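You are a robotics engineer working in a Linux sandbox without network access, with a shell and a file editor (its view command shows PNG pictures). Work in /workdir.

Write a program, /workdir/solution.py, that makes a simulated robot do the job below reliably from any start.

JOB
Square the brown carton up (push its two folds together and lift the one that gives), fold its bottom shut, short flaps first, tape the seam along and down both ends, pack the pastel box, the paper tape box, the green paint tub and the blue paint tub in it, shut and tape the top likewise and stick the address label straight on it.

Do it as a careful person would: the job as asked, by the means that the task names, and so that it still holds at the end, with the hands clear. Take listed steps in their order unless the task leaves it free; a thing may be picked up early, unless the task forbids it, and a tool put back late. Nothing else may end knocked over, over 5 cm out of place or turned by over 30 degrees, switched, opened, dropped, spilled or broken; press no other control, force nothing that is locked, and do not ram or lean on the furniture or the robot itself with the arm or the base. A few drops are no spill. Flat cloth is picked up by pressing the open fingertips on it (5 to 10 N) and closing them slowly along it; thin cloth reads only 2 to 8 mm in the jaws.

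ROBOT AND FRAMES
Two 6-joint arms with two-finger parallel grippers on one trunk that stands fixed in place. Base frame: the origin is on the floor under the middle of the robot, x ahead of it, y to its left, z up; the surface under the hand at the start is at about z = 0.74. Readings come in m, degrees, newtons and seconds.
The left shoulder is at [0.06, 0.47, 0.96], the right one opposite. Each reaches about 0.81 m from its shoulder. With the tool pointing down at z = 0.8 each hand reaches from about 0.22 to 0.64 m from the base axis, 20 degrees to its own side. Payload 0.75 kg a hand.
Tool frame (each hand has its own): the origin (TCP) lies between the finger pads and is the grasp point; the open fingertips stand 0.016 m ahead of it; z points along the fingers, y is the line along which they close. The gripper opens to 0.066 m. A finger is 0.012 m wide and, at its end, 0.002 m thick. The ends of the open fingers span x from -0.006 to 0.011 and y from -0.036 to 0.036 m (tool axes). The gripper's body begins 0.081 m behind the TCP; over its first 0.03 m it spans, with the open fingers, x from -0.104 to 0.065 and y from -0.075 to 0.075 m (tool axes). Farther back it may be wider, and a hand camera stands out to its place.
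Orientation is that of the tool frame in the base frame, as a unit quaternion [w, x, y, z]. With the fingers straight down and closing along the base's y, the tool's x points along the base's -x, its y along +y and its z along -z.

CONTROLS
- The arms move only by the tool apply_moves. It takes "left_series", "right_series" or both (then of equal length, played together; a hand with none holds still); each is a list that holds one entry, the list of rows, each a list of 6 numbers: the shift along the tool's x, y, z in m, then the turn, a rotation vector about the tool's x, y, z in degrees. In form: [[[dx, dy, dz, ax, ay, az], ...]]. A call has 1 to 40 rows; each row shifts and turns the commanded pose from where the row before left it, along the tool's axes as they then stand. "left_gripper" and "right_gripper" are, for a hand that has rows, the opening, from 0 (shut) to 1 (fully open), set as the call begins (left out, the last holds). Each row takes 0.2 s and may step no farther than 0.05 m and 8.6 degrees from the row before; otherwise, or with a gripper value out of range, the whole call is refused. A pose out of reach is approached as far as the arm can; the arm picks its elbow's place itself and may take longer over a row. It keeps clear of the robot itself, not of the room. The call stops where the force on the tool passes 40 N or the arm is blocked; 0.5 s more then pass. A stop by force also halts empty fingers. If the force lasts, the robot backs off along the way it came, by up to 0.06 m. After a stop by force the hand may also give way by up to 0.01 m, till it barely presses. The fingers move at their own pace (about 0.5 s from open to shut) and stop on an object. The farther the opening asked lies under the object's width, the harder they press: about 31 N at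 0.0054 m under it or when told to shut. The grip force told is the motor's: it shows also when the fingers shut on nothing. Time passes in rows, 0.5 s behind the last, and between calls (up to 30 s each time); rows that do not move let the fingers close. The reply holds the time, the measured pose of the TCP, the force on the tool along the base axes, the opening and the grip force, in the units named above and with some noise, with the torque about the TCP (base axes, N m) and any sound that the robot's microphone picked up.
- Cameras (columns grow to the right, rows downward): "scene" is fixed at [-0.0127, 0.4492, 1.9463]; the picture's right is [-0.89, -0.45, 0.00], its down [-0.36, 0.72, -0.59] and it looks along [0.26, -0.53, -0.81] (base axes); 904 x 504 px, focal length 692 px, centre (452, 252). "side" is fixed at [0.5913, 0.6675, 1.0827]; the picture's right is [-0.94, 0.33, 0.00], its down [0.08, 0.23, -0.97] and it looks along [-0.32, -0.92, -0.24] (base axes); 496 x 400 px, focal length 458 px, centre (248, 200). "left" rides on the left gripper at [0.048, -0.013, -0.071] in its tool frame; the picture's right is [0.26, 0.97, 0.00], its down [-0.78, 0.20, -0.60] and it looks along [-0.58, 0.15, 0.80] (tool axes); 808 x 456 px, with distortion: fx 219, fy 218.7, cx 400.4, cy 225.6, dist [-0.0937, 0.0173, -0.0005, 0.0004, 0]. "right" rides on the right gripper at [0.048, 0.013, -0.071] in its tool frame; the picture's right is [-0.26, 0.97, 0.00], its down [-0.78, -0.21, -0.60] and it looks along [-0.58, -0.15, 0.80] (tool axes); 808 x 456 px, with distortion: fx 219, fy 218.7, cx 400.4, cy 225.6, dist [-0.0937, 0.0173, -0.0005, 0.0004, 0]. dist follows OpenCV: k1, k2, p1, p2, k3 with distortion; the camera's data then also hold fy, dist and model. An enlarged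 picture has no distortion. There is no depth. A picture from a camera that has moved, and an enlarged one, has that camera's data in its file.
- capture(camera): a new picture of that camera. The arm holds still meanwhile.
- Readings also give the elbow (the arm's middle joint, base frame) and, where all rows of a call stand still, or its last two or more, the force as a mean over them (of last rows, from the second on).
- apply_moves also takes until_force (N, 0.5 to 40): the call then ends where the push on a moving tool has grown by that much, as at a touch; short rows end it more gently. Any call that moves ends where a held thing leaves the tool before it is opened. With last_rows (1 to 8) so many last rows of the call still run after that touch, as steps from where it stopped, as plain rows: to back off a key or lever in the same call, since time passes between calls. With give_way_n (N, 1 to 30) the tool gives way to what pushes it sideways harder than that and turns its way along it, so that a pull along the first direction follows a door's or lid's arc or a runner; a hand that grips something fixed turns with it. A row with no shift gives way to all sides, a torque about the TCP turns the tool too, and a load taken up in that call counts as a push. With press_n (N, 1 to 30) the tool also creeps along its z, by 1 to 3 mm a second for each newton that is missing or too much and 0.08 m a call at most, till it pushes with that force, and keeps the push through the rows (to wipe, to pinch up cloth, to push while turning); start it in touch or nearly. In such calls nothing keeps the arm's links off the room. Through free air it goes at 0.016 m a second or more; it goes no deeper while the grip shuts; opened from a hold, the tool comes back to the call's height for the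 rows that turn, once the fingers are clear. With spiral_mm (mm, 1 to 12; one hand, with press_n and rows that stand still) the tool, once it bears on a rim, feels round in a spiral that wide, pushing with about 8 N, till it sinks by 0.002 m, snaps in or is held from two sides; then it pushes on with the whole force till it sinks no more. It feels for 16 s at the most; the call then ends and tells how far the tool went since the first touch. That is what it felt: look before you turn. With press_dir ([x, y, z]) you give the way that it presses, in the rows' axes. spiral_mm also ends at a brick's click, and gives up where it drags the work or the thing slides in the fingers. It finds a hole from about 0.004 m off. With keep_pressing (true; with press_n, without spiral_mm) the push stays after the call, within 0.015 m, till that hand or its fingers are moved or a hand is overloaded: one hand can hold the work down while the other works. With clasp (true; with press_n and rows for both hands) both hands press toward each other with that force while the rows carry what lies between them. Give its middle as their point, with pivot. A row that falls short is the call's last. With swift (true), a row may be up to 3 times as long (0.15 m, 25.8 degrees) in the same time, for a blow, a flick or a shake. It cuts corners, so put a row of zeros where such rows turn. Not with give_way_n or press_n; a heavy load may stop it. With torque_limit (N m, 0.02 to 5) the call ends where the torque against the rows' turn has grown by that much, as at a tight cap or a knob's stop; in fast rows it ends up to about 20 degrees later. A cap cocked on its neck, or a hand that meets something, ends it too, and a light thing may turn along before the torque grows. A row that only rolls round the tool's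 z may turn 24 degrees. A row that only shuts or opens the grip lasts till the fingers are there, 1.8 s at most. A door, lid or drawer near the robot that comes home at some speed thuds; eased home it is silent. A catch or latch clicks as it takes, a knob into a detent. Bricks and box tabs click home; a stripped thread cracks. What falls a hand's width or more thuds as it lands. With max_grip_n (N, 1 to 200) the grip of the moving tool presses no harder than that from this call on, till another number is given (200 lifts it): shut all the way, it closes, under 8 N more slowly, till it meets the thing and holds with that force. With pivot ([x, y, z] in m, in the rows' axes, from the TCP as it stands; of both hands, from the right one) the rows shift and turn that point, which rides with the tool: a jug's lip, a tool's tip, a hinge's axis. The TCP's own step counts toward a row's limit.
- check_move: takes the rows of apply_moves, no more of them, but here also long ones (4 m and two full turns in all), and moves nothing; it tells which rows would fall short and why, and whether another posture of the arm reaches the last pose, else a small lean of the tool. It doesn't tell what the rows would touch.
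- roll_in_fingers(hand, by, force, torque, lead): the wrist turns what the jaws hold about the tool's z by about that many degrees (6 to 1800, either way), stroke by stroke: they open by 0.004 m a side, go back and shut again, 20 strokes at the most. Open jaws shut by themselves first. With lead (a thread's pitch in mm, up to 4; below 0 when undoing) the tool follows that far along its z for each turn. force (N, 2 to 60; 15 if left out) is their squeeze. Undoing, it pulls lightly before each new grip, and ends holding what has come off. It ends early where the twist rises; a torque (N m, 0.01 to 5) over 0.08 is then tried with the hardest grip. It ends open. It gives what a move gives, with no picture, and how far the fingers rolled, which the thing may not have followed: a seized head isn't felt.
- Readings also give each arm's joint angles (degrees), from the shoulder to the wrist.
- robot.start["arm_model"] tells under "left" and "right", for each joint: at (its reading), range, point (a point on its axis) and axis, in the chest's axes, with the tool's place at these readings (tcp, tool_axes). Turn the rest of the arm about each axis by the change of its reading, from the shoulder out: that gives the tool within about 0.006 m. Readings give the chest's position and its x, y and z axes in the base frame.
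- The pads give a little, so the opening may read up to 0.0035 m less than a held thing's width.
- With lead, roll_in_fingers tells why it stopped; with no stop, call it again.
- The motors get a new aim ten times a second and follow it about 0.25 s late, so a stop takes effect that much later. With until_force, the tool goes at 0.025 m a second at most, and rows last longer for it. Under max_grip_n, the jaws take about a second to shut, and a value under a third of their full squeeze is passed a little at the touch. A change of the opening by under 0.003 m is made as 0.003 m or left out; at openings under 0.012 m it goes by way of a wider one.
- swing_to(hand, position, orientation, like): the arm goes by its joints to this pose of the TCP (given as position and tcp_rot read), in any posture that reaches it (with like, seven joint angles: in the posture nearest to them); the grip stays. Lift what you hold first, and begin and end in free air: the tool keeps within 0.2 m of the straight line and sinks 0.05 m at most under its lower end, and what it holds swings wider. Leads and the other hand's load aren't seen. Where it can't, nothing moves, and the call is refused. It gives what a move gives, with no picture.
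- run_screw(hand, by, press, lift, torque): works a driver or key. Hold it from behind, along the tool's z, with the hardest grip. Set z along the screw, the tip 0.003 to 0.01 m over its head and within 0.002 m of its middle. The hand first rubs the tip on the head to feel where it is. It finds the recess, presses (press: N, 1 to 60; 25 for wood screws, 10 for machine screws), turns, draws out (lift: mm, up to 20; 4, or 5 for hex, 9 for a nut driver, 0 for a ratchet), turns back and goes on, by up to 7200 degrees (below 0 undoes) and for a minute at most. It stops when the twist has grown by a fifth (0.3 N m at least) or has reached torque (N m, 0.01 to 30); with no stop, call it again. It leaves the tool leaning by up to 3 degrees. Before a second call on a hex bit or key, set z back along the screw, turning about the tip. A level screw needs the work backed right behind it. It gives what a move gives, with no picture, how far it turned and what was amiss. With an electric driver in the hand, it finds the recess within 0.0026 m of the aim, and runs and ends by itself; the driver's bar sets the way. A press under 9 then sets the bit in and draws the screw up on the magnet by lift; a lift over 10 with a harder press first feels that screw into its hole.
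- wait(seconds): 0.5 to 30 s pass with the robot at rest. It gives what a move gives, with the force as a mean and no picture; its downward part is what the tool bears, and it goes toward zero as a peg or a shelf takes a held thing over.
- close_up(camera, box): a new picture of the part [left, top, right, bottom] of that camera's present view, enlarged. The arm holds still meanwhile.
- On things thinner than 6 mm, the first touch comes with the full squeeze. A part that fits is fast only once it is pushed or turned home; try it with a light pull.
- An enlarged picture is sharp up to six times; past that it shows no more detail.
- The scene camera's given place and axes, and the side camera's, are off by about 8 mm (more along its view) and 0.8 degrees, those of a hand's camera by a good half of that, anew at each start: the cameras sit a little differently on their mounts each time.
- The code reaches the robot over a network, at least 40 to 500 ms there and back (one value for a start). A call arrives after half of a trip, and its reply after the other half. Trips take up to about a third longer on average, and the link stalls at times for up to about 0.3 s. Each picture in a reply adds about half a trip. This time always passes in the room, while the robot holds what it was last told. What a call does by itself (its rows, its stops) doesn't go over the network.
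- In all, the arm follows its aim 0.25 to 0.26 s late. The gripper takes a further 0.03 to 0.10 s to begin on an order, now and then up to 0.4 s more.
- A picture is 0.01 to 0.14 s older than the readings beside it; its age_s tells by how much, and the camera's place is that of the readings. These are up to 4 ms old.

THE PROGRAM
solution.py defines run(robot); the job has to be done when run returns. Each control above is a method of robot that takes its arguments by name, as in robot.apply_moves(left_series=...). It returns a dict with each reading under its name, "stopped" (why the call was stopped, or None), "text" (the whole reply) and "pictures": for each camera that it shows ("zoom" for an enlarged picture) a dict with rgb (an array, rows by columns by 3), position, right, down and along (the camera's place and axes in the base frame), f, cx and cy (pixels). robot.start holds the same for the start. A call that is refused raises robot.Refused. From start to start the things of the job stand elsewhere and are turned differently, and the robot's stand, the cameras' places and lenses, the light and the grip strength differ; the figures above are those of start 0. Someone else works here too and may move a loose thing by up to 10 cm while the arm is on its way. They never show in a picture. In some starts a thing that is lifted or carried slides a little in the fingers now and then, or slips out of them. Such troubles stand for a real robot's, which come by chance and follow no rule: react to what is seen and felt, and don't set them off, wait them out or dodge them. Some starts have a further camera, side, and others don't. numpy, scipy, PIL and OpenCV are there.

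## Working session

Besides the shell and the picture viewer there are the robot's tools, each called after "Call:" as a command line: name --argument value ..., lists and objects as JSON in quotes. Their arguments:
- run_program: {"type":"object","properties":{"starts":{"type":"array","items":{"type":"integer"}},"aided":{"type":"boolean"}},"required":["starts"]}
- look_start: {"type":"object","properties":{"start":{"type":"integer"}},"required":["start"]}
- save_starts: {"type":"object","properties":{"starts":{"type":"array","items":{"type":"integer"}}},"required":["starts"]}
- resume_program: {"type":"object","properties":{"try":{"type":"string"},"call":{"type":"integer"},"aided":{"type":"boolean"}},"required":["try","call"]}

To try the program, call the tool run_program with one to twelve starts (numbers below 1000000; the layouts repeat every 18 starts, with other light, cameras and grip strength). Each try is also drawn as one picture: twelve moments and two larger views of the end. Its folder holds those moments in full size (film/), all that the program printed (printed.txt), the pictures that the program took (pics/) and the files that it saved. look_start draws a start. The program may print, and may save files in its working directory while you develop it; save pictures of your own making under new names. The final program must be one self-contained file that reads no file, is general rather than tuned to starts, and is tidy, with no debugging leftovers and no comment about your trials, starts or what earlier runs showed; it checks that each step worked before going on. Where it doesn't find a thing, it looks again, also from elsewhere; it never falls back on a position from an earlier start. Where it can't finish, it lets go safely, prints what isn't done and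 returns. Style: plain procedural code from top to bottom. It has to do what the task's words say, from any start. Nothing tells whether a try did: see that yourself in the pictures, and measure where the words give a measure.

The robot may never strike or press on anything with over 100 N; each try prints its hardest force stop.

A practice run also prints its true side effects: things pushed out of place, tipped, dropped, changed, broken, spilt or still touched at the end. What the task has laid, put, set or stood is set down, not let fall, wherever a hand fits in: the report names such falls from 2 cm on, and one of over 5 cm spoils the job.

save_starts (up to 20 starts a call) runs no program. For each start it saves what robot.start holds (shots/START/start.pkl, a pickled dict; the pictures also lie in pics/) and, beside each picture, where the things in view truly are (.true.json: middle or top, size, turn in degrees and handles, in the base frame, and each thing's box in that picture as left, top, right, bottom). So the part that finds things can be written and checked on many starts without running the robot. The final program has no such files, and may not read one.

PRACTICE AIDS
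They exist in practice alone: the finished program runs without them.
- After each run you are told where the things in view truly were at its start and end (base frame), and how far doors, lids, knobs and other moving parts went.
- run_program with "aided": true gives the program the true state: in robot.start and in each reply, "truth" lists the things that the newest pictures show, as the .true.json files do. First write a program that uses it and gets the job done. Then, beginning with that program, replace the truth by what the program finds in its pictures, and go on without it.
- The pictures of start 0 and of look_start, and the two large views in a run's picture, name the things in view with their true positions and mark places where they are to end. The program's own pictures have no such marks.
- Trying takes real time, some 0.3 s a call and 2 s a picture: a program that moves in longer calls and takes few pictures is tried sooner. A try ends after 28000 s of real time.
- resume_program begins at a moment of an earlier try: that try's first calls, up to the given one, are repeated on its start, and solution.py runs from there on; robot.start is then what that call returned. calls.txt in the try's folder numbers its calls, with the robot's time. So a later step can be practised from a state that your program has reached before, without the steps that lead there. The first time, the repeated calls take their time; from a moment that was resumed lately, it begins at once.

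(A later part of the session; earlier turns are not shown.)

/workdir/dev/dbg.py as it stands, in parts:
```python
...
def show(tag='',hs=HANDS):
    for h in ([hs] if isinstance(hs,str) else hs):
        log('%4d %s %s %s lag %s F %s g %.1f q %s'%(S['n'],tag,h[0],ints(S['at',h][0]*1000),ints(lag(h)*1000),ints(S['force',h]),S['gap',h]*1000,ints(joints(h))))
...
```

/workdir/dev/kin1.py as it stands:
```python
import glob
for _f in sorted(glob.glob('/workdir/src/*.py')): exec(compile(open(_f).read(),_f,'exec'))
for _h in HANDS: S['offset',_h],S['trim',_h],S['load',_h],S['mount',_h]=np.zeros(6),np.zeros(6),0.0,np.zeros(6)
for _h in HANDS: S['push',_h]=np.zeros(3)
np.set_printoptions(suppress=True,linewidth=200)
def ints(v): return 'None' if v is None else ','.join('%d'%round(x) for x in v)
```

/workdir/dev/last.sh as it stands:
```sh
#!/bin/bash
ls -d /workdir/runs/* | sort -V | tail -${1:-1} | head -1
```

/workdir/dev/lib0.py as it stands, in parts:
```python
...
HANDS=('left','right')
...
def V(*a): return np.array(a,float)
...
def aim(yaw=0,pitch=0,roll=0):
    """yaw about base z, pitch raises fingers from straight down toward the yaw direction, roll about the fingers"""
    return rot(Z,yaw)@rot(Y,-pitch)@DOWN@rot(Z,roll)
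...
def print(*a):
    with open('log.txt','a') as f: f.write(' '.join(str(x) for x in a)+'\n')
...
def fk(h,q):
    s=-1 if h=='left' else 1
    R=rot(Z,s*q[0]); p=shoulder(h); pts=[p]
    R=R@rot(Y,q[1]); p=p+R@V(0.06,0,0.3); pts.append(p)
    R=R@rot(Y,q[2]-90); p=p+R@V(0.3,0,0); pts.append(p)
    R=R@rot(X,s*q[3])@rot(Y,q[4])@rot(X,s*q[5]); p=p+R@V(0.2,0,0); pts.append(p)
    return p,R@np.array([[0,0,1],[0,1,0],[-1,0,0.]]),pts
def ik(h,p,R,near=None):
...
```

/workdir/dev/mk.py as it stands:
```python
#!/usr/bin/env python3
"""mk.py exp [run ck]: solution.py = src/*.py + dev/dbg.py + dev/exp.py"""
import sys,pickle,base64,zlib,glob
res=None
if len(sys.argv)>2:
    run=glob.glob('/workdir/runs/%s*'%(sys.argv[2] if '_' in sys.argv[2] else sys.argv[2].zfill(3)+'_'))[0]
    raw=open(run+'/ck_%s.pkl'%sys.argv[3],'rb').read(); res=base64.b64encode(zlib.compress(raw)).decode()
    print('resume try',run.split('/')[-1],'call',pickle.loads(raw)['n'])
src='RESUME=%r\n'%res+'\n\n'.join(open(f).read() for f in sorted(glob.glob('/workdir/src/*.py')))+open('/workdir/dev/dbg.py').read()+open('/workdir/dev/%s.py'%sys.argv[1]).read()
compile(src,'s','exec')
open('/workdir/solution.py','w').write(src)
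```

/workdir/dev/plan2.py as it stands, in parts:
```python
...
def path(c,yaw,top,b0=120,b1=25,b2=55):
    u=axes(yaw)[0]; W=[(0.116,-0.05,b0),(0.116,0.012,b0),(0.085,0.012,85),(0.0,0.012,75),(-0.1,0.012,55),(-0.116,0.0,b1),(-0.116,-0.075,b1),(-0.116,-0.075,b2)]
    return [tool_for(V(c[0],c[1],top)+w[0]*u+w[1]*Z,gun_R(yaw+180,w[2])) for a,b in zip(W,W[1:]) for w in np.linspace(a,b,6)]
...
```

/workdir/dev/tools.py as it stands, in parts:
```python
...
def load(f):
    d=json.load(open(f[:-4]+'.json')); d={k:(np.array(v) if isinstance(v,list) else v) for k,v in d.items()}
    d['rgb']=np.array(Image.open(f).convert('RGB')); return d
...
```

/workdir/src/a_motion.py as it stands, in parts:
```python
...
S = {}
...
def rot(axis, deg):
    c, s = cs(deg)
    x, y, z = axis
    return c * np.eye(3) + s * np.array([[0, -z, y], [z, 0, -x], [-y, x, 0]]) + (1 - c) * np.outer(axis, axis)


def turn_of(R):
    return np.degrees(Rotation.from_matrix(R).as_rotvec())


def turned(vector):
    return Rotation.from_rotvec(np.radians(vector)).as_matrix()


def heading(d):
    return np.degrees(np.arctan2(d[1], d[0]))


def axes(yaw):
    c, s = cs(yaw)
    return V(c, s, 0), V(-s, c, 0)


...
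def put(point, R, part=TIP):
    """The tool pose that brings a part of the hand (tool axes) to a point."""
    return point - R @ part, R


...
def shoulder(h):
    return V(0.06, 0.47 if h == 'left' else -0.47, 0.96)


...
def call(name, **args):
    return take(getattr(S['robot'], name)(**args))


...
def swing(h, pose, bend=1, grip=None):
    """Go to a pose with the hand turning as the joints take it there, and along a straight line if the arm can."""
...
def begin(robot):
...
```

View /workdir/pics/all_scene.png

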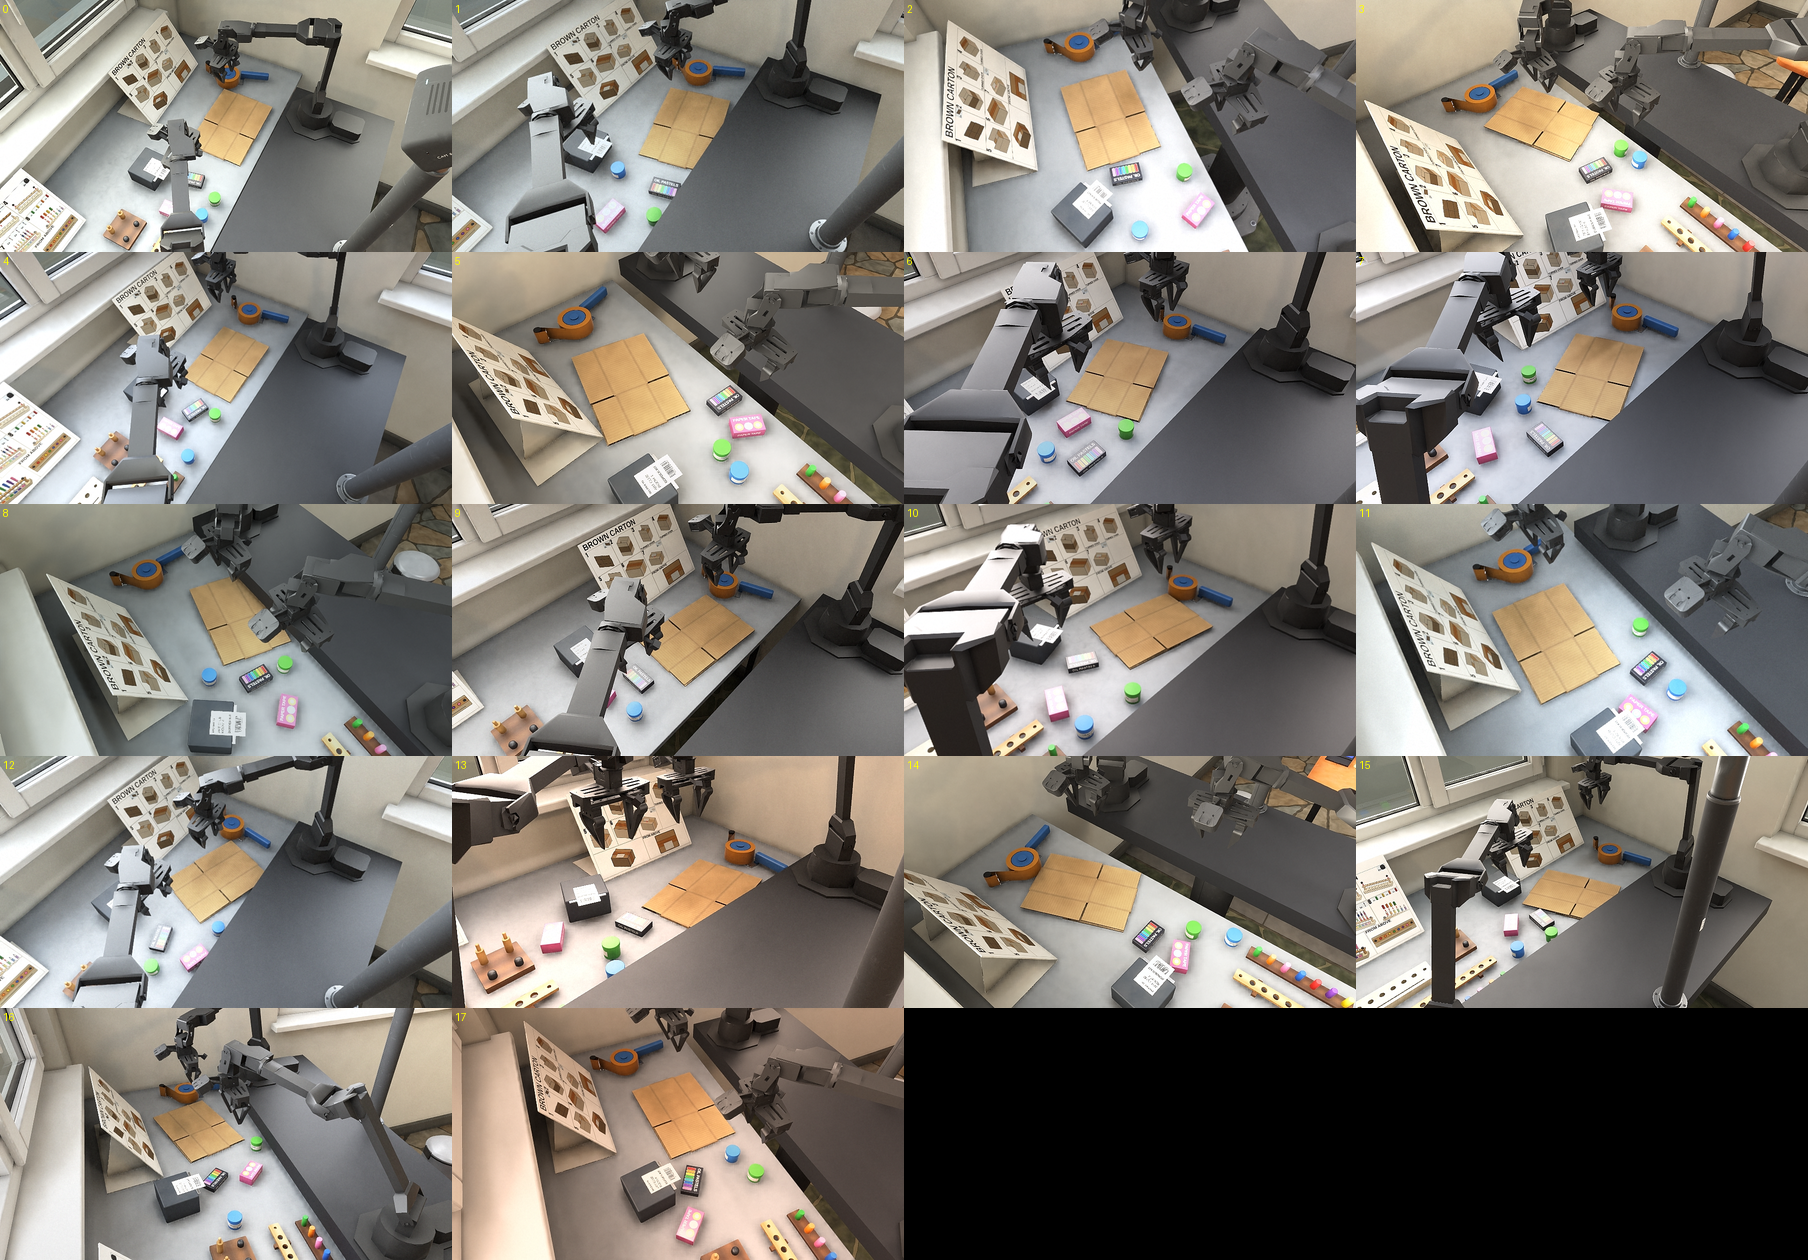

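```bash
cd /workdir; grep -n "def project" -A14 dev/lib0.py; cat > dev/design.py <<'E'
import sys; sys.path.insert(0,'/workdir/dev')
from kin1 import *
from PIL import Image
rng=np.random.default_rng(int(sys.argv[1]))
MASK={h:cv2.dilate((np.min([np.array(Image.open('/workdir/shots/%d/pics/000_%s.png'%(s,h)).convert('L')) <110 for s in (0,3,5,7,9,12)],0)).astype(np.uint8),np.ones((9,9))) for h in HANDS}
def cam(h,q,m):
    s=1 if h=='right' else -1
    p,R=fk(h,q); M=np.c_[V(-.26*s,.97,0),V(-.78,-.205*s,-.6),V(-.58,-.15*s,.8)]
    return p+R@(V(.048,.013*s,-.071)+m[3:]/1000),R@turned(m[:3])@M
def proj(c,P):
    d=(P-c[0])@c[1]; x=d[:,:2]/np.maximum(d[:,2:],1e-3); r2=np.minimum((x*x).sum(1)[:,None],9); return x*(1-.0937*r2+.0173*r2*r2)*219+V(400,226)
def rim(c):
    u,v=axes(c[2]); P=[];T=[]
    for t in np.linspace(-.9,.9,6):
        for s in (-1,1): P+=[t*.17*u+s*.12*v,s*.17*u+t*.12*v]; T+=[u,v]
    return np.array(P)+V(c[0]/1000,c[1]/1000,.745),np.array(T)
C=[V(390,-230,-90),V(300,-170,-75),V(460,-290,-100)]
def info(h,q,c):
    P,T=rim(c); c0=cam(h,q,np.zeros(6)); uv=proj(c0,P); t=proj(c0,P+.001*T)-uv; n=np.c_[t[:,1],-t[:,0]]/(np.linalg.norm(t,axis=1)[:,None]+1e-9)
    ok=(uv>15).all(1)&(uv<V(790,440)).all(1); i=np.clip(uv,0,[807,455]).astype(int); ok&=MASK[h][i[:,1],i[:,0]]==0
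    J=np.zeros((len(P),27)); o=12*(h=='right')
    for k in range(15):
        x=np.zeros(15); x[k]=.01
        J[:,o+k if k<12 else 12+k]=((proj(cam(h,q+x[:6],x[6:12]),rim(c+x[12:])[0])-uv)*n).sum(1)/.01
    J=J[ok]; N=J[:,o:o+6]; W=np.linalg.inv(np.eye(len(J))*0.5**2+N@N.T*0.08**2)
    return J.T@W@J,ok.mean()
WORK={'left':[(V(.32,-.02,.76),aim(-90,42,-65)),(V(.4,.1,.77),aim(-30,15)),(V(.35,-.03,.83),aim(-108,90,180)),(V(.49,.07,.82),aim(-15,68,90)),(V(.27,-.08,.9),aim(-18,40)),(V(.25,-.07,.88),aim(-18,22,-90))],
 'right':[(V(.32,-.37,.76),aim(90,12,90)),(V(.33,-.1,.78),aim(72,10)),(V(.31,-.17,.83),aim(72,90,180)),(V(.38,-.53,.77),aim(10,10,180)),(V(.4,-.15,1.0),aim(-18,-10,180)),(V(.4,-.13,.88),aim(162,22,90))]}
G=[]
for h in HANDS:
    o=12*(h=='right')
    for p,R in WORK[h]:
        q=ik(h,p,R)
        if q is None: print('no',h,p); continue
        g=np.zeros((6,27))
        for k in range(6):
            a,b=fk(h,q+.01*np.eye(6)[k]); g[:3,o+k]=(a-p)*1e5; g[3:,o+k]=turn_of(b@R.T)*100*2
        G.append(g)
G=np.vstack(G); GG=G.T@G/len(G)*6
prior=np.diag(1/np.r_[[3]*6,[.4]*3,[5]*3,[3]*6,[.4]*3,[5]*3,[100]*3]**2)
cand={h:[] for h in HANDS}
for h in HANDS:
    while len(cand[h])<500:
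        p=V(rng.uniform(.2,.46),rng.uniform(-.5,.1) if h=='right' else rng.uniform(-.15,.2),rng.uniform(.95,1.12)).round(2)
        d=V(.39,-.23,.74)-p+rng.normal(size=3)*.03; yaw=round(heading(d)/5)*5; pitch=round(np.degrees(np.arctan2(np.hypot(*d[:2]),-d[2]))/5)*5; roll=rng.integers(-12,12)*15
        R=aim(yaw,pitch,roll); q=ik(h,p,R)
        if q is None or not(15<q[4]<112) or abs(q[3])>120 or abs(q[5])>160 or q[2]<45 or q[2]>150 or (p-.2*R[:,2])[0]>.5 or (p-.2*R[:,2])[1]<-.6: continue
        I=[info(h,q,c) for c in C]
        if min(i[1] for i in I)<.35: continue
        cand[h].append(((*p,yaw,pitch,roll),q,np.array([i[0] for i in I])))
def cost(sel):
    I=sum(c[2] for h in HANDS for c in sel[h])+prior
    return np.sqrt(np.mean([np.trace(np.linalg.solve(i,GG)) for i in I]))
for n in (5,7):
    sel={h:cand[h][:n] for h in HANDS}
    for it in range(3):
        for h in HANDS:
            for k in range(n):
                def tr(c): s=dict(sel); s[h]=sel[h][:k]+[c]+sel[h][k+1:]; return cost(s)+sum(np.abs(c[1]-o[1]).max()<20 for j,o in enumerate(sel[h]) if j!=k)
                sel[h][k]=min(cand[h],key=tr)
    print(n,'rms mm',cost(sel))
    for h in HANDS:
        for c in sorted(sel[h],key=lambda c:c[1][5]): print(h,tuple(float(x) for x in c[0]),ints(c[1]))
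E
time python3 dev/design.py 1
```

```text
95:def project(pic,P):
96-    d=np.atleast_2d(P)-pic['position']
97-    x=d@pic['right'];y=d@pic['down'];z=d@pic['along']
98-    x=x/z;y=y/z
99-    if 'dist' in pic:
100-        k1,k2,p1,p2,k3=pic['dist'];r2=x*x+y*y;s=1+k1*r2+k2*r2*r2+k3*r2**3
101-        x,y=x*s+2*p1*x*y+p2*(r2+2*x*x),y*s+p1*(r2+2*y*y)+2*p2*x*y
102-    return np.c_[pic['f']*x+pic['cx'],pic.get('fy',pic['f'])*y+pic['cy']]
103-def zoom(cam,P,size):
104-    """close-up of a fixed camera round a base point"""
105-    c=S['cam',cam]; u,v=project(c,P)[0]; d=np.linalg.norm(np.array(P)-c['position']); s=c['f']*size/d/2
106-    H,W=int(c['cy']*2),int(c['cx']*2); sx=s*W/H
107-    box=[int(max(0,u-sx)),int(max(0,v-s)),int(min(W,u+sx)),int(min(H,v+s))]
108-    return call('close_up',camera=cam,box=box)['pictures']['zoom']
109-def truth(*keys):
5 rms mm 1.5871758223096892
left (0.45, 0.12, 0.96, -105.0, 55.0, 0.0) 24,29,84,60,70,-105
left (0.24, -0.03, 0.95, -50.0, 45.0, 135.0) 77,15,103,-45,27,-74
left (0.23, 0.18, 1.02, -75.0, 60.0, -30.0) 44,-29,145,74,27,-59
left (0.43, 0.17, 0.97, -100.0, 65.0, -180.0) 17,22,101,72,71,62
left (0.21, -0.1, 0.95, -25.0, 50.0, 0.0) 89,35,73,-54,58,88
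right (0.42, -0.25, 0.95, 140.0, 20.0, -30.0) 23,20,86,18,84,-150
right (0.26, -0.46, 0.96, 60.0, 45.0, 15.0) -41,-28,148,46,76,-104
right (0.21, -0.07, 0.96, -40.0, 45.0, 150.0) 85,31,76,-36,101,-83
right (0.27, -0.47, 0.98, 55.0, 45.0, 165.0) -42,-30,145,46,77,52
right (0.26, -0.03, 0.95, -40.0, 45.0, -30.0) 80,41,59,-39,103,89
7 rms mm 1.3952898338179105
left (0.45, 0.12, 0.96, -105.0, 55.0, 0.0) 24,29,84,60,70,-105
left (0.21, -0.08, 0.98, -35.0, 40.0, 150.0) 85,26,77,-37,54,-84
left (0.2, 0.08, 1.0, -60.0, 50.0, 45.0) 76,-12,129,-42,18,6
left (0.29, 0.1, 0.97, -75.0, 60.0, -135.0) 48,-3,133,105,24,14
left (0.21, -0.1, 0.95, -25.0, 50.0, 0.0) 89,35,73,-54,58,88
left (0.46, -0.02, 0.96, -105.0, 45.0, -165.0) 39,48,45,43,71,90
left (0.44, 0.15, 0.97, -100.0, 65.0, 120.0) 19,24,97,72,70,124
right (0.42, -0.25, 0.95, 140.0, 20.0, -30.0) 23,20,86,18,84,-150
right (0.38, -0.12, 0.96, -75.0, 35.0, 90.0) 58,42,52,-27,110,-141
right (0.26, -0.46, 0.96, 60.0, 45.0, 15.0) -41,-28,148,46,76,-104
right (0.21, -0.06, 0.96, -40.0, 45.0, -90.0) 85,33,72,-36,102,36
right (0.27, -0.47, 0.98, 55.0, 45.0, 165.0) -42,-30,145,46,77,52
right (0.26, -0.03, 0.95, -40.0, 45.0, -30.0) 80,41,59,-39,103,89
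right (0.2, -0.24, 0.96, 10.0, 45.0, 45.0) 90,-20,143,-53,61,153
real	0m14.458s
user	0m14.147s
sys	0m0.180s
```

```bash
cd /workdir; df -h . | tail -1; cat > dev/c1.py <<'E'
SIDE={'left':1,'right':-1}
VIEWS={'left':[(0.45,0.12,0.96,-105,55,0),(0.23,0.18,1.02,-75,60,-30),(0.24,-0.03,0.95,-50,45,135),(0.21,-0.1,0.95,-25,50,0),(0.29,0.1,0.97,-75,60,-135),(0.43,0.17,0.97,-100,65,180)],
 'right':[(0.42,-0.25,0.95,140,20,-30),(0.26,-0.46,0.96,60,45,15),(0.27,-0.47,0.98,55,45,165),(0.2,-0.24,0.96,10,45,45),(0.26,-0.03,0.95,-40,45,-30),(0.21,-0.07,0.96,-40,45,150)]}
def rest(h):
    s=SIDE[h]
    swing(h,(V(0.3,0.36*s,1.05),aim(-20*s,0)))
def reach(h,P,R):
    side=axes(heading(P-shoulder(h)))[1]
    for a in range(0,60,2):
        p,Q=put(P,rot(side,-a)@R)
        if np.linalg.norm(p-0.2*Q[:,2]-shoulder(h))<0.59: break
    return p,Q
def run(robot):
    begin(robot); D=[]; T=dict(S['truth'])
    def snap(h,tag):
        r=call('capture',camera=h); T.update(S['truth'])
        D.append(dict(h=h,tag=tag,keys=list(r),read=S.get(('read',h)),pic={k:v for k,v in r['pictures'][h].items() if k!='rgb'},truth=dict(S['truth'])))
    rest('left'); rest('right'); snap('scene','scene'); snap('left','rest'); snap('right','rest')
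    for h in ('right','left'):
        for w in VIEWS[h]:
            swing(h,(V(*w[:3]),aim(*w[3:]))); show('view',h); snap(h,'cal')
        if h=='right':
            swing(h,(V(0.42,-0.52,0.93),aim(10,0))); snap(h,'gun'); rest(h)
    for x,p in ((0.42,15),(0.3,0)):
        swing('left',(V(x,0.07,1.02),aim(-20,p))); snap('left','goods')
    for n in ('pastel box','paper tape box','green paint tub','blue paint tub','address label'):
        if n not in T: continue
        P=V(*T[n]['centre'])
        if P[1]<-0.05: continue
        swing('left',reach('left',V(*P[:2],0.93 if 'label' in n else 0.9),aim(heading(P-shoulder('left'))))); snap('left',n)
    pickle.dump((D,T),open('views.pkl','wb'))
E
python3 dev/mk.py c1
```

```text
/dev/vda        252G  2.1G   80G   3% /
```

Call:
run_program --starts '[0,1,2,3,5,8]' --aided true

```text
start 0: the program ran to its end; ended at 105 s after 46 calls; force stops 0; side effects: none; picture: runs/071_start0/film.png
truly, at the start (base frame, m): brown carton middle [0.368, -0.282, 0.742], turned -90.0 degrees; pastel box middle [0.387, -0.044, 0.75], turned 12.0 degrees; brown carton inside top [0.324, -0.281, 0.813], turned -90.0 degrees; paper tape box middle [0.386, 0.098, 0.755], turned -176.0 degrees; green paint tub middle [0.268, -0.007, 0.76], turned -143.0 degrees; blue paint tub middle [0.279, 0.07, 0.76], turned 83.0 degrees; address label middle [0.504, 0.0, 0.815], turned -90.0 degrees; brown carton back wall middle [0.368, -0.421, 0.751], turned to 178.0 degrees (shut 90.0, open 0.0); brown carton back top flap middle [0.454, -0.422, 0.751], turned to 0.0 degrees (shut 90.0, open 0.0); label feeder middle [0.542, 0.0, 0.777], turned -90.0 degrees; green brush pen cap middle [0.267, 0.19, 0.768],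 turned -90.0 degrees; brown carton front top flap middle [0.455, -0.282, 0.742], turned to 0.0 degrees (shut 90.0, open 0.0); brown carton back bottom flap middle [0.282, -0.421, 0.751], turned to 0.0 degrees (shut 90.0, open 0.0); brown carton left wall middle [0.369, -0.251, 0.748], turned to 2.0 degrees (shut 90.0, open 0.0); brown carton left top flap middle [0.451, -0.252, 0.748], turned to 0.0 degrees (shut 90.0, open 0.0); pillar knob middle [0.472, 0.2, 0.765], turned -90.0 degrees
truly, at the end (base frame, m): brown carton middle [0.368, -0.282, 0.742], turned -90.0 degrees; pastel box middle [0.387, -0.044, 0.75], turned 12.0 degrees; brown carton inside top [0.324, -0.281, 0.813], turned -90.0 degrees; paper tape box middle [0.386, 0.098, 0.755], turned -176.0 degrees; green paint tub middle [0.268, -0.007, 0.76], turned -143.0 degrees; blue paint tub middle [0.279, 0.07, 0.76], turned 83.0 degrees; address label middle [0.504, 0.0, 0.815], turned -90.0 degrees; label feeder middle [0.542, 0.0, 0.777], turned -90.0 degrees; pillar middle [0.532, 0.2, 0.78], turned -90.0 degrees; pillar knob middle [0.472, 0.2, 0.765], turned -90.0 degrees; brown carton back bottom flap middle [0.282, -0.421, 0.751], turned to 0.0 degrees (shut 90.0, open 0.0); pillar board middle [0.502, 0.23, 0.751], turned -90.0 degrees; pillar middle [0.532, 0.26, 0.78], turned -90.0 degrees; brown carton back wall middle [0.368, -0.421, 0.751], turned to 178.0 degrees (shut 90.0, open 0.0); brown carton front bottom flap middle [0.282, -0.281, 0.742], turned to 0.0 degrees (shut 90.0, open 0.0); pillar knob middle [0.472, 0.26, 0.765], turned -90.0 degrees
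truly, parts that move: brown carton back wall turns from 90 (shut) to 0 (open) degrees: 178 at the start, 178 to 178 on the way, 178 at the end; brown carton back top flap turns from 90 (shut) to 0 (open) degrees: 0 at the start, 0 to 0 on the way, 0 at the end; brown carton front top flap turns from 90 (shut) to 0 (open) degrees: 0 at the start, 0 to 0 on the way, 0 at the end; brown carton back bottom flap turns from 90 (shut) to 0 (open) degrees: 0 at the start, 0 to 0 on the way, 0 at the end; brown carton left wall turns from 90 (shut) to 0 (open) degrees: 2 at the start, 2 to 2 on the way, 2 at the end; brown carton left top flap turns from 90 (shut) to 0 (open) degrees: 0 at the start, 0 to 0 on the way, 0 at the end; brown carton left bottom flap turns from 90 (shut) to 0 (open) degrees: 0 at the start, 0 to 0 on the way, 0 at the end; brown carton front bottom flap turns from 90 (shut) to 0 (open) degrees: 0 at the start, 0 to 0 on the way, 0 at the end

start 1: the program ran to its end; ended at 114 s after 46 calls; force stops 0; side effects: none; picture: runs/071_start1/film.png
truly, at the start (base frame, m): brown carton middle [0.293, -0.127, 0.742], turned -77.0 degrees; pastel box middle [0.24, 0.058, 0.75], turned -165.0 degrees; brown carton inside top [0.249, -0.137, 0.813], turned -77.0 degrees; paper tape box middle [0.33, 0.217, 0.755], turned 84.0 degrees; green paint tub middle [0.213, 0.155, 0.76], turned 11.0 degrees; blue paint tub middle [0.399, 0.085, 0.76], turned 95.0 degrees; address label middle [0.492, 0.073, 0.815], turned -83.0 degrees; brown carton back top flap middle [0.408, -0.244, 0.751], turned to 0.0 degrees (shut 90.0, open 0.0); brown carton back wall middle [0.324, -0.264, 0.751], turned to 178.0 degrees (shut 90.0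, open 0.0); brown carton right top flap middle [0.411, -0.274, 0.744], turned to -0.0 degrees (shut 90.0, open 0.0); brown carton front top flap middle [0.377, -0.108, 0.742], turned to 0.0 degrees (shut 90.0, open 0.0); brown carton left top flap middle [0.366, -0.079, 0.748], turned to 0.0 degrees (shut 90.0, open 0.0); brown carton left wall middle [0.286, -0.098, 0.748], turned to 2.0 degrees (shut 90.0, open 0.0); brown carton back bottom flap middle [0.24, -0.283, 0.751], turned to 0.0 degrees (shut 90.0, open 0.0); brown carton front bottom flap middle [0.209, -0.146, 0.742], turned to 0.0 degrees (shut 90.0, open 0.0); brown carton left bottom flap middle [0.206, -0.116, 0.748], turned to 0.0 degrees (shut 90.0, open 0.0)
truly, at the end (base frame, m): brown carton middle [0.293, -0.127, 0.742], turned -77.0 degrees; pastel box middle [0.24, 0.058, 0.75], turned -165.0 degrees; brown carton inside top [0.249, -0.137, 0.813], turned -77.0 degrees; paper tape box middle [0.33, 0.217, 0.755], turned 84.0 degrees; green paint tub middle [0.213, 0.155, 0.76], turned 11.0 degrees; blue paint tub middle [0.399, 0.085, 0.76], turned 95.0 degrees; address label middle [0.492, 0.073, 0.815], turned -83.0 degrees; label feeder middle [0.53, 0.078, 0.777], turned -83.0 degrees; brown carton left top flap middle [0.366, -0.079, 0.748], turned to 0.0 degrees (shut 90.0, open 0.0); brown carton front top flap middle [0.377, -0.108, 0.742], turned to 0.0 degrees (shut 90.0, open 0.0); blue tape gun middle [0.374, -0.47, 0.769], turned 23.0 degrees; brown carton back bottom flap middle [0.24, -0.283, 0.751], turned to 0.0 degrees (shut 90.0, open 0.0); brown carton back wall middle [0.324, -0.264, 0.751], turned to 178.0 degrees (shut 90.0, open 0.0); pillar middle [0.482, 0.35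, 0.78], turned -90.0 degrees; pillar knob middle [0.422, 0.35, 0.765], turned -90.0 degrees; brown carton right top flap middle [0.411, -0.274, 0.744], turned to -0.0 degrees (shut 90.0, open 0.0)
truly, parts that move: brown carton back top flap turns from 90 (shut) to 0 (open) degrees: 0 at the start, 0 to 0 on the way, 0 at the end; brown carton back wall turns from 90 (shut) to 0 (open) degrees: 178 at the start, 178 to 178 on the way, 178 at the end; brown carton right top flap turns from 90 (shut) to 0 (open) degrees: -0 at the start, -0 to -0 on the way, -0 at the end; brown carton front top flap turns from 90 (shut) to 0 (open) degrees: 0 at the start, 0 to 0 on the way, 0 at the end; brown carton left top flap turns from 90 (shut) to 0 (open) degrees: 0 at the start, 0 to 0 on the way, 0 at the end; brown carton left wall turns from 90 (shut) to 0 (open) degrees: 2 at the start, 2 to 2 on the way, 2 at the end; brown carton back bottom flap turns from 90 (shut) to 0 (open) degrees: 0 at the start, 0 to 0 on the way, 0 at the end; brown carton front bottom flap turns from 90 (shut) to 0 (open) degrees: 0 at the start, 0 to 0 on the way, 0 at the end

start 2: the program ran to its end; ended at 103 s after 46 calls; force stops 0; side effects: none; picture: runs/071_start2/film.png
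truly, at the start (base frame, m): brown carton middle [0.469, -0.119, 0.742], turned -89.0 degrees; pastel box middle [0.483, 0.031, 0.75], turned -7.0 degrees; brown carton inside top [0.425, -0.12, 0.813], turned -89.0 degrees; paper tape box middle [0.33, 0.202, 0.755], turned -151.0 degrees; green paint tub middle [0.322, 0.088, 0.76], turned -79.0 degrees; blue paint tub middle [0.501, 0.202, 0.76], turned 74.0 degrees; address label middle [0.595, 0.095, 0.815], turned -61.0 degrees; brown carton back bottom flap middle [0.385, -0.26, 0.751], turned to 0.0 degrees (shut 90.0, open 0.0); brown carton front bottom flap middle [0.383, -0.12, 0.742], turned to 0.0 degrees (shut 90.0, open 0.0); brown carton left bottom flap middle [0.387, -0.09, 0.748], turned to 0.0 degrees (shut 90.0, open 0.0); brown carton back wall middle [0.472, -0.259, 0.751], turned to 178.0 degrees (shut 90.0, open 0.0); brown carton left wall middle [0.469, -0.089, 0.748], turned to 2.0 degrees (shut 90.0, open 0.0); brown carton left top flap middle [0.551, -0.088, 0.748], turned to 0.0 degrees (shut 90.0, open 0.0); brown carton back top flap middle [0.558, -0.258, 0.751], turned to 0.0 degrees (shut 90.0, open 0.0); brown carton front top flap middle [0.556, -0.118, 0.742], turned to 0.0 degrees (shut 90.0, open 0.0); green brush pen cap middle [0.317, 0.34, 0.768], turned -90.0 degrees
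truly, at the end (base frame, m): brown carton middle [0.469, -0.119, 0.742], turned -89.0 degrees; pastel box middle [0.483, 0.031, 0.75], turned -7.0 degrees; brown carton inside top [0.425, -0.12, 0.813], turned -89.0 degrees; paper tape box middle [0.33, 0.202, 0.755], turned -151.0 degrees; green paint tub middle [0.322, 0.088, 0.76], turned -79.0 degrees; blue paint tub middle [0.501, 0.202, 0.76], turned 74.0 degrees; address label middle [0.595, 0.095, 0.815], turned -61.0 degrees; label feeder middle [0.628, 0.114, 0.777], turned -61.0 degrees; brown carton left top flap middle [0.551, -0.088, 0.748], turned to 0.0 degrees (shut 90.0, open 0.0); brown carton front top flap middle [0.556, -0.118, 0.742], turned to 0.0 degrees (shut 90.0, open 0.0); brown carton left wall middle [0.469, -0.089, 0.748], turned to 2.0 degrees (shut 90.0, open 0.0); pillar middle [0.582, 0.35, 0.78], turned -90.0 degrees; brown carton back bottom flap middle [0.385, -0.26, 0.751], turned to 0.0 degrees (shut 90.0, open 0.0); brown carton left bottom flap middle [0.387, -0.09, 0.748], turned to 0.0 degrees (shut 90.0, open 0.0); brown carton back wall middle [0.472, -0.259, 0.751], turned to 178.0 degrees (shut 90.0, open 0.0); blue tape gun middle [0.447, -0.52, 0.769], turned 7.0 degrees
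truly, parts that move: brown carton back bottom flap turns from 90 (shut) to 0 (open) degrees: 0 at the start, 0 to 0 on the way, 0 at the end; brown carton front bottom flap turns from 90 (shut) to 0 (open) degrees: 0 at the start, 0 to 0 on the way, 0 at the end; brown carton left bottom flap turns from 90 (shut) to 0 (open) degrees: 0 at the start, 0 to 0 on the way, 0 at the end; brown carton back wall turns from 90 (shut) to 0 (open) degrees: 178 at the start, 178 to 178 on the way, 178 at the end; brown carton left wall turns from 90 (shut) to 0 (open) degrees: 2 at the start, 2 to 2 on the way, 2 at the end; brown carton left top flap turns from 90 (shut) to 0 (open) degrees: 0 at the start, 0 to 0 on the way, 0 at the end; brown carton back top flap turns from 90 (shut) to 0 (open) degrees: 0 at the start, 0 to 0 on the way, 0 at the end; brown carton front top flap turns from 90 (shut) to 0 (open) degrees: 0 at the start, 0 to 0 on the way, 0 at the end

start 3: the program ran to its end; ended at 98 s after 46 calls; force stops 0; side effects: none; picture: runs/071_start3/film.png
truly, at the start (base frame, m): brown carton middle [0.339, -0.139, 0.742], turned -68.0 degrees; pastel box middle [0.381, 0.078, 0.75], turned -14.0 degrees; brown carton inside top [0.298, -0.156, 0.813], turned -68.0 degrees; paper tape box middle [0.41, 0.193, 0.755], turned -52.0 degrees; green paint tub middle [0.268, 0.078, 0.76], turned -71.0 degrees; blue paint tub middle [0.26, 0.147, 0.76], turned 3.0 degrees; address label middle [0.533, 0.21, 0.815], turned -113.0 degrees; brown carton left wall middle [0.328, -0.111, 0.748], turned to 2.0 degrees (shut 90.0, open 0.0); brown carton front top flap middle [0.419, -0.106, 0.742], turned to 0.0 degrees (shut 90.0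, open 0.0); brown carton left top flap middle [0.404, -0.08, 0.748], turned to 0.0 degrees (shut 90.0, open 0.0); brown carton back wall middle [0.392, -0.268, 0.751], turned to 178.0 degrees (shut 90.0, open 0.0); brown carton back top flap middle [0.472, -0.235, 0.751], turned to 0.0 degrees (shut 90.0, open 0.0); brown carton left bottom flap middle [0.252, -0.142, 0.748], turned to 0.0 degrees (shut 90.0, open 0.0); brown carton front bottom flap middle [0.259, -0.171, 0.742], turned to 0.0 degrees (shut 90.0, open 0.0); brown carton back bottom flap middle [0.312, -0.301, 0.751], turned to 0.0 degrees (shut 90.0, open 0.0); green brush pen cap middle [0.267, 0.34, 0.768], turned -90.0 degrees
truly, at the end (base frame, m): brown carton middle [0.339, -0.139, 0.742], turned -68.0 degrees; pastel box middle [0.381, 0.078, 0.75], turned -14.0 degrees; brown carton inside top [0.298, -0.156, 0.813], turned -68.0 degrees; paper tape box middle [0.41, 0.193, 0.755], turned -52.0 degrees; green paint tub middle [0.268, 0.078, 0.76], turned -71.0 degrees; blue paint tub middle [0.26, 0.147, 0.76], turned 3.0 degrees; address label middle [0.533, 0.21, 0.815], turned -113.0 degrees; label feeder middle [0.568, 0.195, 0.777], turned -113.0 degrees; pillar middle [0.532, 0.35, 0.78], turned -90.0 degrees; pillar knob middle [0.472, 0.35, 0.765], turned -90.0 degrees; pillar middle [0.532, 0.41, 0.78], turned -90.0 degrees; pillar board middle [0.502, 0.38, 0.751], turned -90.0 degrees; pillar knob middle [0.472, 0.41, 0.765], turned -90.0 degrees; brown carton back bottom flap middle [0.312, -0.301, 0.751], turned to 0.0 degrees (shut 90.0, open 0.0); brown carton back wall middle [0.392, -0.268, 0.751], turned to 178.0 degrees (shut 90.0, open 0.0); blue tape gun middle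 [0.446, -0.441, 0.769], turned 5.0 degrees
truly, parts that move: brown carton left wall turns from 90 (shut) to 0 (open) degrees: 2 at the start, 2 to 2 on the way, 2 at the end; brown carton front top flap turns from 90 (shut) to 0 (open) degrees: 0 at the start, 0 to 0 on the way, 0 at the end; brown carton left top flap turns from 90 (shut) to 0 (open) degrees: 0 at the start, 0 to 0 on the way, 0 at the end; brown carton back wall turns from 90 (shut) to 0 (open) degrees: 178 at the start, 178 to 178 on the way, 178 at the end; brown carton back top flap turns from 90 (shut) to 0 (open) degrees: 0 at the start, 0 to 0 on the way, 0 at the end; brown carton left bottom flap turns from 90 (shut) to 0 (open) degrees: 0 at the start, 0 to 0 on the way, 0 at the end; brown carton front bottom flap turns from 90 (shut) to 0 (open) degrees: 0 at the start, 0 to 0 on the way, 0 at the end; brown carton back bottom flap turns from 90 (shut) to 0 (open) degrees: 0 at the start, 0 to 0 on the way, 0 at the end

start 5: the program ran to its end; ended at 97 s after 46 calls; force stops 0; side effects: none; picture: runs/071_start5/film.png
truly, at the start (base frame, m): brown carton middle [0.46, -0.106, 0.742], turned -103.0 degrees; pastel box middle [0.271, 0.054, 0.75], turned -2.0 degrees; brown carton inside top [0.416, -0.096, 0.813], turned -103.0 degrees; paper tape box middle [0.287, 0.154, 0.755], turned 148.0 degrees; green paint tub middle [0.39, 0.163, 0.76], turned -173.0 degrees; blue paint tub middle [0.401, 0.232, 0.76], turned -157.0 degrees; address label middle [0.564, 0.133, 0.815], turned -94.0 degrees; green brush pen cap middle [0.267, 0.34, 0.768], turned -90.0 degrees; brown carton left bottom flap middle [0.386, -0.058, 0.748], turned to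 0.0 degrees (shut 90.0, open 0.0); brown carton front bottom flap middle [0.376, -0.086, 0.742], turned to 0.0 degrees (shut 90.0, open 0.0); brown carton back bottom flap middle [0.343, -0.222, 0.751], turned to 0.0 degrees (shut 90.0, open 0.0); orange brush pen cap middle [0.267, 0.38, 0.768], turned -90.0 degrees; pillar knob middle [0.472, 0.35, 0.765], turned -90.0 degrees; label feeder middle [0.602, 0.131, 0.777], turned -94.0 degrees; brown carton left wall middle [0.466, -0.077, 0.748], turned to 2.0 degrees (shut 90.0, open 0.0); pink brush pen cap middle [0.267, 0.42, 0.768], turned -90.0 degrees
truly, at the end (base frame, m): brown carton middle [0.46, -0.106, 0.742], turned -103.0 degrees; pastel box middle [0.271, 0.054, 0.75], turned -2.0 degrees; brown carton inside top [0.416, -0.096, 0.813], turned -103.0 degrees; paper tape box middle [0.287, 0.154, 0.755], turned 148.0 degrees; green paint tub middle [0.39, 0.163, 0.76], turned -173.0 degrees; blue paint tub middle [0.401, 0.232, 0.76], turned -157.0 degrees; address label middle [0.564, 0.133, 0.815], turned -94.0 degrees; label feeder middle [0.602, 0.131, 0.777], turned -94.0 degrees; pillar knob middle [0.472, 0.35, 0.765], turned -90.0 degrees; brown carton left top flap middle [0.547, -0.096, 0.748], turned to 0.0 degrees (shut 90.0, open 0.0); brown carton left wall middle [0.466, -0.077, 0.748], turned to 2.0 degrees (shut 90.0, open 0.0); pillar board middle [0.502, 0.38, 0.751], turned -90.0 degrees; brown carton left bottom flap middle [0.386, -0.058, 0.748], turned to 0.0 degrees (shut 90.0, open 0.0); brown carton front top flap middle [0.544, -0.126, 0.742], turned to 0.0 degrees (shut 90.0, open 0.0); blue tape gun middle [0.409, -0.497, 0.769], turned 19.0 degrees; brown carton back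 bottom flap middle [0.343, -0.222, 0.751], turned to 0.0 degrees (shut 90.0, open 0.0)
truly, parts that move: brown carton left bottom flap turns from 90 (shut) to 0 (open) degrees: 0 at the start, 0 to 0 on the way, 0 at the end; brown carton front bottom flap turns from 90 (shut) to 0 (open) degrees: 0 at the start, 0 to 0 on the way, 0 at the end; brown carton back bottom flap turns from 90 (shut) to 0 (open) degrees: 0 at the start, 0 to 0 on the way, 0 at the end; brown carton left wall turns from 90 (shut) to 0 (open) degrees: 2 at the start, 2 to 2 on the way, 2 at the end; brown carton back wall turns from 90 (shut) to 0 (open) degrees: 178 at the start, 178 to 178 on the way, 178 at the end; brown carton back top flap turns from 90 (shut) to 0 (open) degrees: 0 at the start, 0 to 0 on the way, 0 at the end; brown carton front top flap turns from 90 (shut) to 0 (open) degrees: 0 at the start, 0 to 0 on the way, 0 at the end; brown carton right bottom flap turns from 90 (shut) to 0 (open) degrees: -0 at the start, -0 to -0 on the way, -0 at the end

start 8: the program ran to its end; ended at 118 s after 46 calls; force stops 0; side effects: none; picture: runs/071_start8/film.png
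truly, at the start (base frame, m): brown carton middle [0.277, -0.089, 0.742], turned -102.0 degrees; pastel box middle [0.359, 0.074, 0.75], turned -3.0 degrees; brown carton inside top [0.234, -0.08, 0.813], turned -102.0 degrees; paper tape box middle [0.348, 0.205, 0.755], turned -137.0 degrees; green paint tub middle [0.263, 0.09, 0.76], turned 59.0 degrees; blue paint tub middle [0.476, -0.002, 0.76], turned 94.0 degrees; address label middle [0.517, 0.156, 0.815], turned -127.0 degrees; brown carton left top flap middle [0.364, -0.076, 0.748], turned to 0.0 degrees (shut 90.0, open 0.0); brown carton front top flap middle [0.362, -0.107, 0.742], turned to 0.0 degrees (shut 90.0, open 0.0); brown carton left wall middle [0.283, -0.06, 0.748], turned to 2.0 degrees (shut 90.0, open 0.0); brown carton back top flap middle [0.334, -0.244, 0.751], turned to 0.0 degrees (shut 90.0, open 0.0); brown carton back wall middle [0.249, -0.226, 0.751], turned to 178.0 degrees (shut 90.0, open 0.0); brown carton left bottom flap middle [0.203, -0.043, 0.748], turned to 0.0 degrees (shut 90.0, open 0.0); brown carton front bottom flap middle [0.193, -0.072, 0.742], turned to 0.0 degrees (shut 90.0, open 0.0); brown carton back bottom flap middle [0.164, -0.209, 0.751], turned to 0.0 degrees (shut 90.0, open 0.0); label feeder middle [0.547, 0.134, 0.777], turned -127.0 degrees
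truly, at the end (base frame, m): brown carton middle [0.277, -0.089, 0.742], turned -102.0 degrees; pastel box middle [0.359, 0.074, 0.75], turned -3.0 degrees; brown carton inside top [0.234, -0.08, 0.813], turned -102.0 degrees; paper tape box middle [0.348, 0.205, 0.755], turned -137.0 degrees; green paint tub middle [0.263, 0.09, 0.76], turned 59.0 degrees; blue paint tub middle [0.476, -0.002, 0.76], turned 94.0 degrees; address label middle [0.517, 0.156, 0.815], turned -127.0 degrees; label feeder middle [0.547, 0.134, 0.777], turned -127.0 degrees; pillar middle [0.482, 0.35, 0.78], turned -90.0 degrees; pillar board middle [0.452, 0.38, 0.751], turned -90.0 degrees; brown carton back top flap middle [0.334, -0.244, 0.751], turned to 0.0 degrees (shut 90.0, open 0.0); brown carton right wall middle [0.243, -0.256, 0.744], turned to 2.0 degrees (shut 90.0, open 0.0); brown carton back wall middle [0.249, -0.226, 0.751], turned to 178.0 degrees (shut 90.0, open 0.0); blue tape gun middle [0.411, -0.494, 0.769], turned 6.0 degrees; brown carton left top flap middle [0.364, -0.076, 0.748], turned to 0.0 degrees (shut 90.0, open 0.0); brown carton back bottom flap middle [0.164, -0.209, 0.751], turned to 0.0 degrees (shut 90.0, open 0.0)
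truly, parts that move: brown carton left top flap turns from 90 (shut) to 0 (open) degrees: 0 at the start, 0 to 0 on the way, 0 at the end; brown carton front top flap turns from 90 (shut) to 0 (open) degrees: 0 at the start, 0 to 0 on the way, 0 at the end; brown carton left wall turns from 90 (shut) to 0 (open) degrees: 2 at the start, 2 to 2 on the way, 2 at the end; brown carton back top flap turns from 90 (shut) to 0 (open) degrees: 0 at the start, 0 to 0 on the way, 0 at the end; brown carton back wall turns from 90 (shut) to 0 (open) degrees: 178 at the start, 178 to 178 on the way, 178 at the end; brown carton left bottom flap turns from 90 (shut) to 0 (open) degrees: 0 at the start, 0 to 0 on the way, 0 at the end; brown carton front bottom flap turns from 90 (shut) to 0 (open) degrees: 0 at the start, 0 to 0 on the way, 0 at the end; brown carton back bottom flap turns from 90 (shut) to 0 (open) degrees: 0 at the start, 0 to 0 on the way, 0 at the end
```

```bash
cd /workdir; ls $(dev/last.sh)/pics | grep png | tr '\n' ' '; cat $(dev/last.sh)/log.txt; grep -h '>>' runs/07[1-6]*/log.txt
```

```text
000_left.png 000_right.png 000_scene.png 000_side.png 004_scene.png 005_left.png 006_right.png 009_right.png 012_right.png 015_right.png 018_right.png 020_right.png 024_right.png 027_right.png 031_left.png 033_left.png 036_left.png 039_left.png 042_left.png 044_left.png 047_left.png 049_left.png 052_left.png 054_left.png 057_left.png 059_left.png 062_left.png    6 view r 422,-249,960 lag 2,1,10 F 4,2,2 g 66.1 q 23,19,85,18,84,-151
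   8 view r 260,-460,963 lag 0,0,3 F -1,2,-4 g 66.1 q -42,-28,148,46,77,-105
  10 view r 271,-470,983 lag 1,0,3 F 0,-2,0 g 66.1 q -43,-30,145,47,78,51
  12 view r 200,-239,965 lag 0,1,5 F 1,1,-1 g 66.1 q 90,-21,142,-53,61,154
  14 view r 262,-29,961 lag 2,1,11 F 3,10,2 g 66.1 q 80,41,58,-39,103,89
  16 view r 210,-68,968 lag 0,2,8 F 0,-4,-3 g 66.1 q 85,30,75,-36,101,-83
  21 view l 452,120,971 lag 2,0,11 F -1,0,0 g 66.1 q 24,28,84,60,70,-105
  23 view l 231,180,1027 lag 1,0,7 F -3,-2,-3 g 66.1 q 44,-30,145,75,28,-60
  25 view l 241,-32,961 lag 1,-2,11 F 0,-1,-1 g 66.1 q 77,15,102,-46,28,-73
  27 view l 211,-102,962 lag 1,-2,12 F 0,1,-1 g 66.1 q 89,34,72,-54,59,88
  29 view l 292,98,978 lag 2,-2,8 F 0,-2,-2 g 66.1 q 48,-4,132,105,24,14
  31 view l 432,169,980 lag 2,-1,11 F 1,0,1 g 66.1 q 17,21,100,72,72,62
```

```bash
cd /workdir; for d in runs/071_*; do echo -n "$d: "; awk '{printf "%s ",$6}' $d/log.txt; echo; done; python3 - <<'E'
import pickle
D,T=pickle.load(open('runs/071_start8/views.pkl','rb')); print(D[3]['keys']); print([d['tag'] for d in D])
from PIL import Image, ImageDraw
import glob
fs=sorted(f for f in glob.glob('runs/071_start8/pics/*.png') if '/000_' not in f)[3:]
M=Image.new('RGB',(404*4,228*5))
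for k,f in enumerate(fs): M.paste(Image.open(f).resize((404,228),Image.LANCZOS),(k%4*404,k//4*228))
M.save('pics/a.png')
E
```

```text
runs/071_start0: 3,0,7 2,-1,3 0,-1,4 2,0,3 0,0,5 0,2,5 1,0,14 0,1,8 0,-2,15 1,0,15 2,0,11 0,2,11 
runs/071_start1: 1,0,9 1,0,4 1,-1,4 0,1,5 0,0,9 0,1,8 0,-3,12 -1,0,6 1,-2,10 0,-1,13 1,-2,9 -1,-1,10 
runs/071_start2: 2,1,7 0,0,3 1,0,3 1,1,7 1,1,10 -1,1,8 1,0,11 1,1,5 2,-3,14 1,-2,14 2,-1,10 2,-1,12 
runs/071_start3: 2,-1,10 0,-1,4 -1,0,4 -1,0,6 -1,1,11 -1,0,10 2,-3,13 2,-3,7 3,0,12 1,-1,13 2,-1,10 0,-2,11 
runs/071_start5: 2,0,9 1,-1,3 1,-1,3 0,2,6 0,2,13 -1,2,8 2,-1,10 0,-1,8 1,-2,11 1,-2,13 1,-1,9 0,-1,10 
runs/071_start8: 2,1,10 0,0,3 1,0,3 0,1,5 2,1,11 0,2,8 2,0,11 1,0,7 1,-2,11 1,-2,12 2,-2,8 2,-1,11 
['stopped', 'text', 'taken', 'truth', 'pictures']
['scene', 'rest', 'rest', 'cal', 'cal', 'cal', 'cal', 'cal', 'cal', 'gun', 'cal', 'cal', 'cal', 'cal', 'cal', 'cal', 'goods', 'goods', 'pastel box', 'paper tape box', 'green paint tub', 'blue paint tub', 'address label']
```

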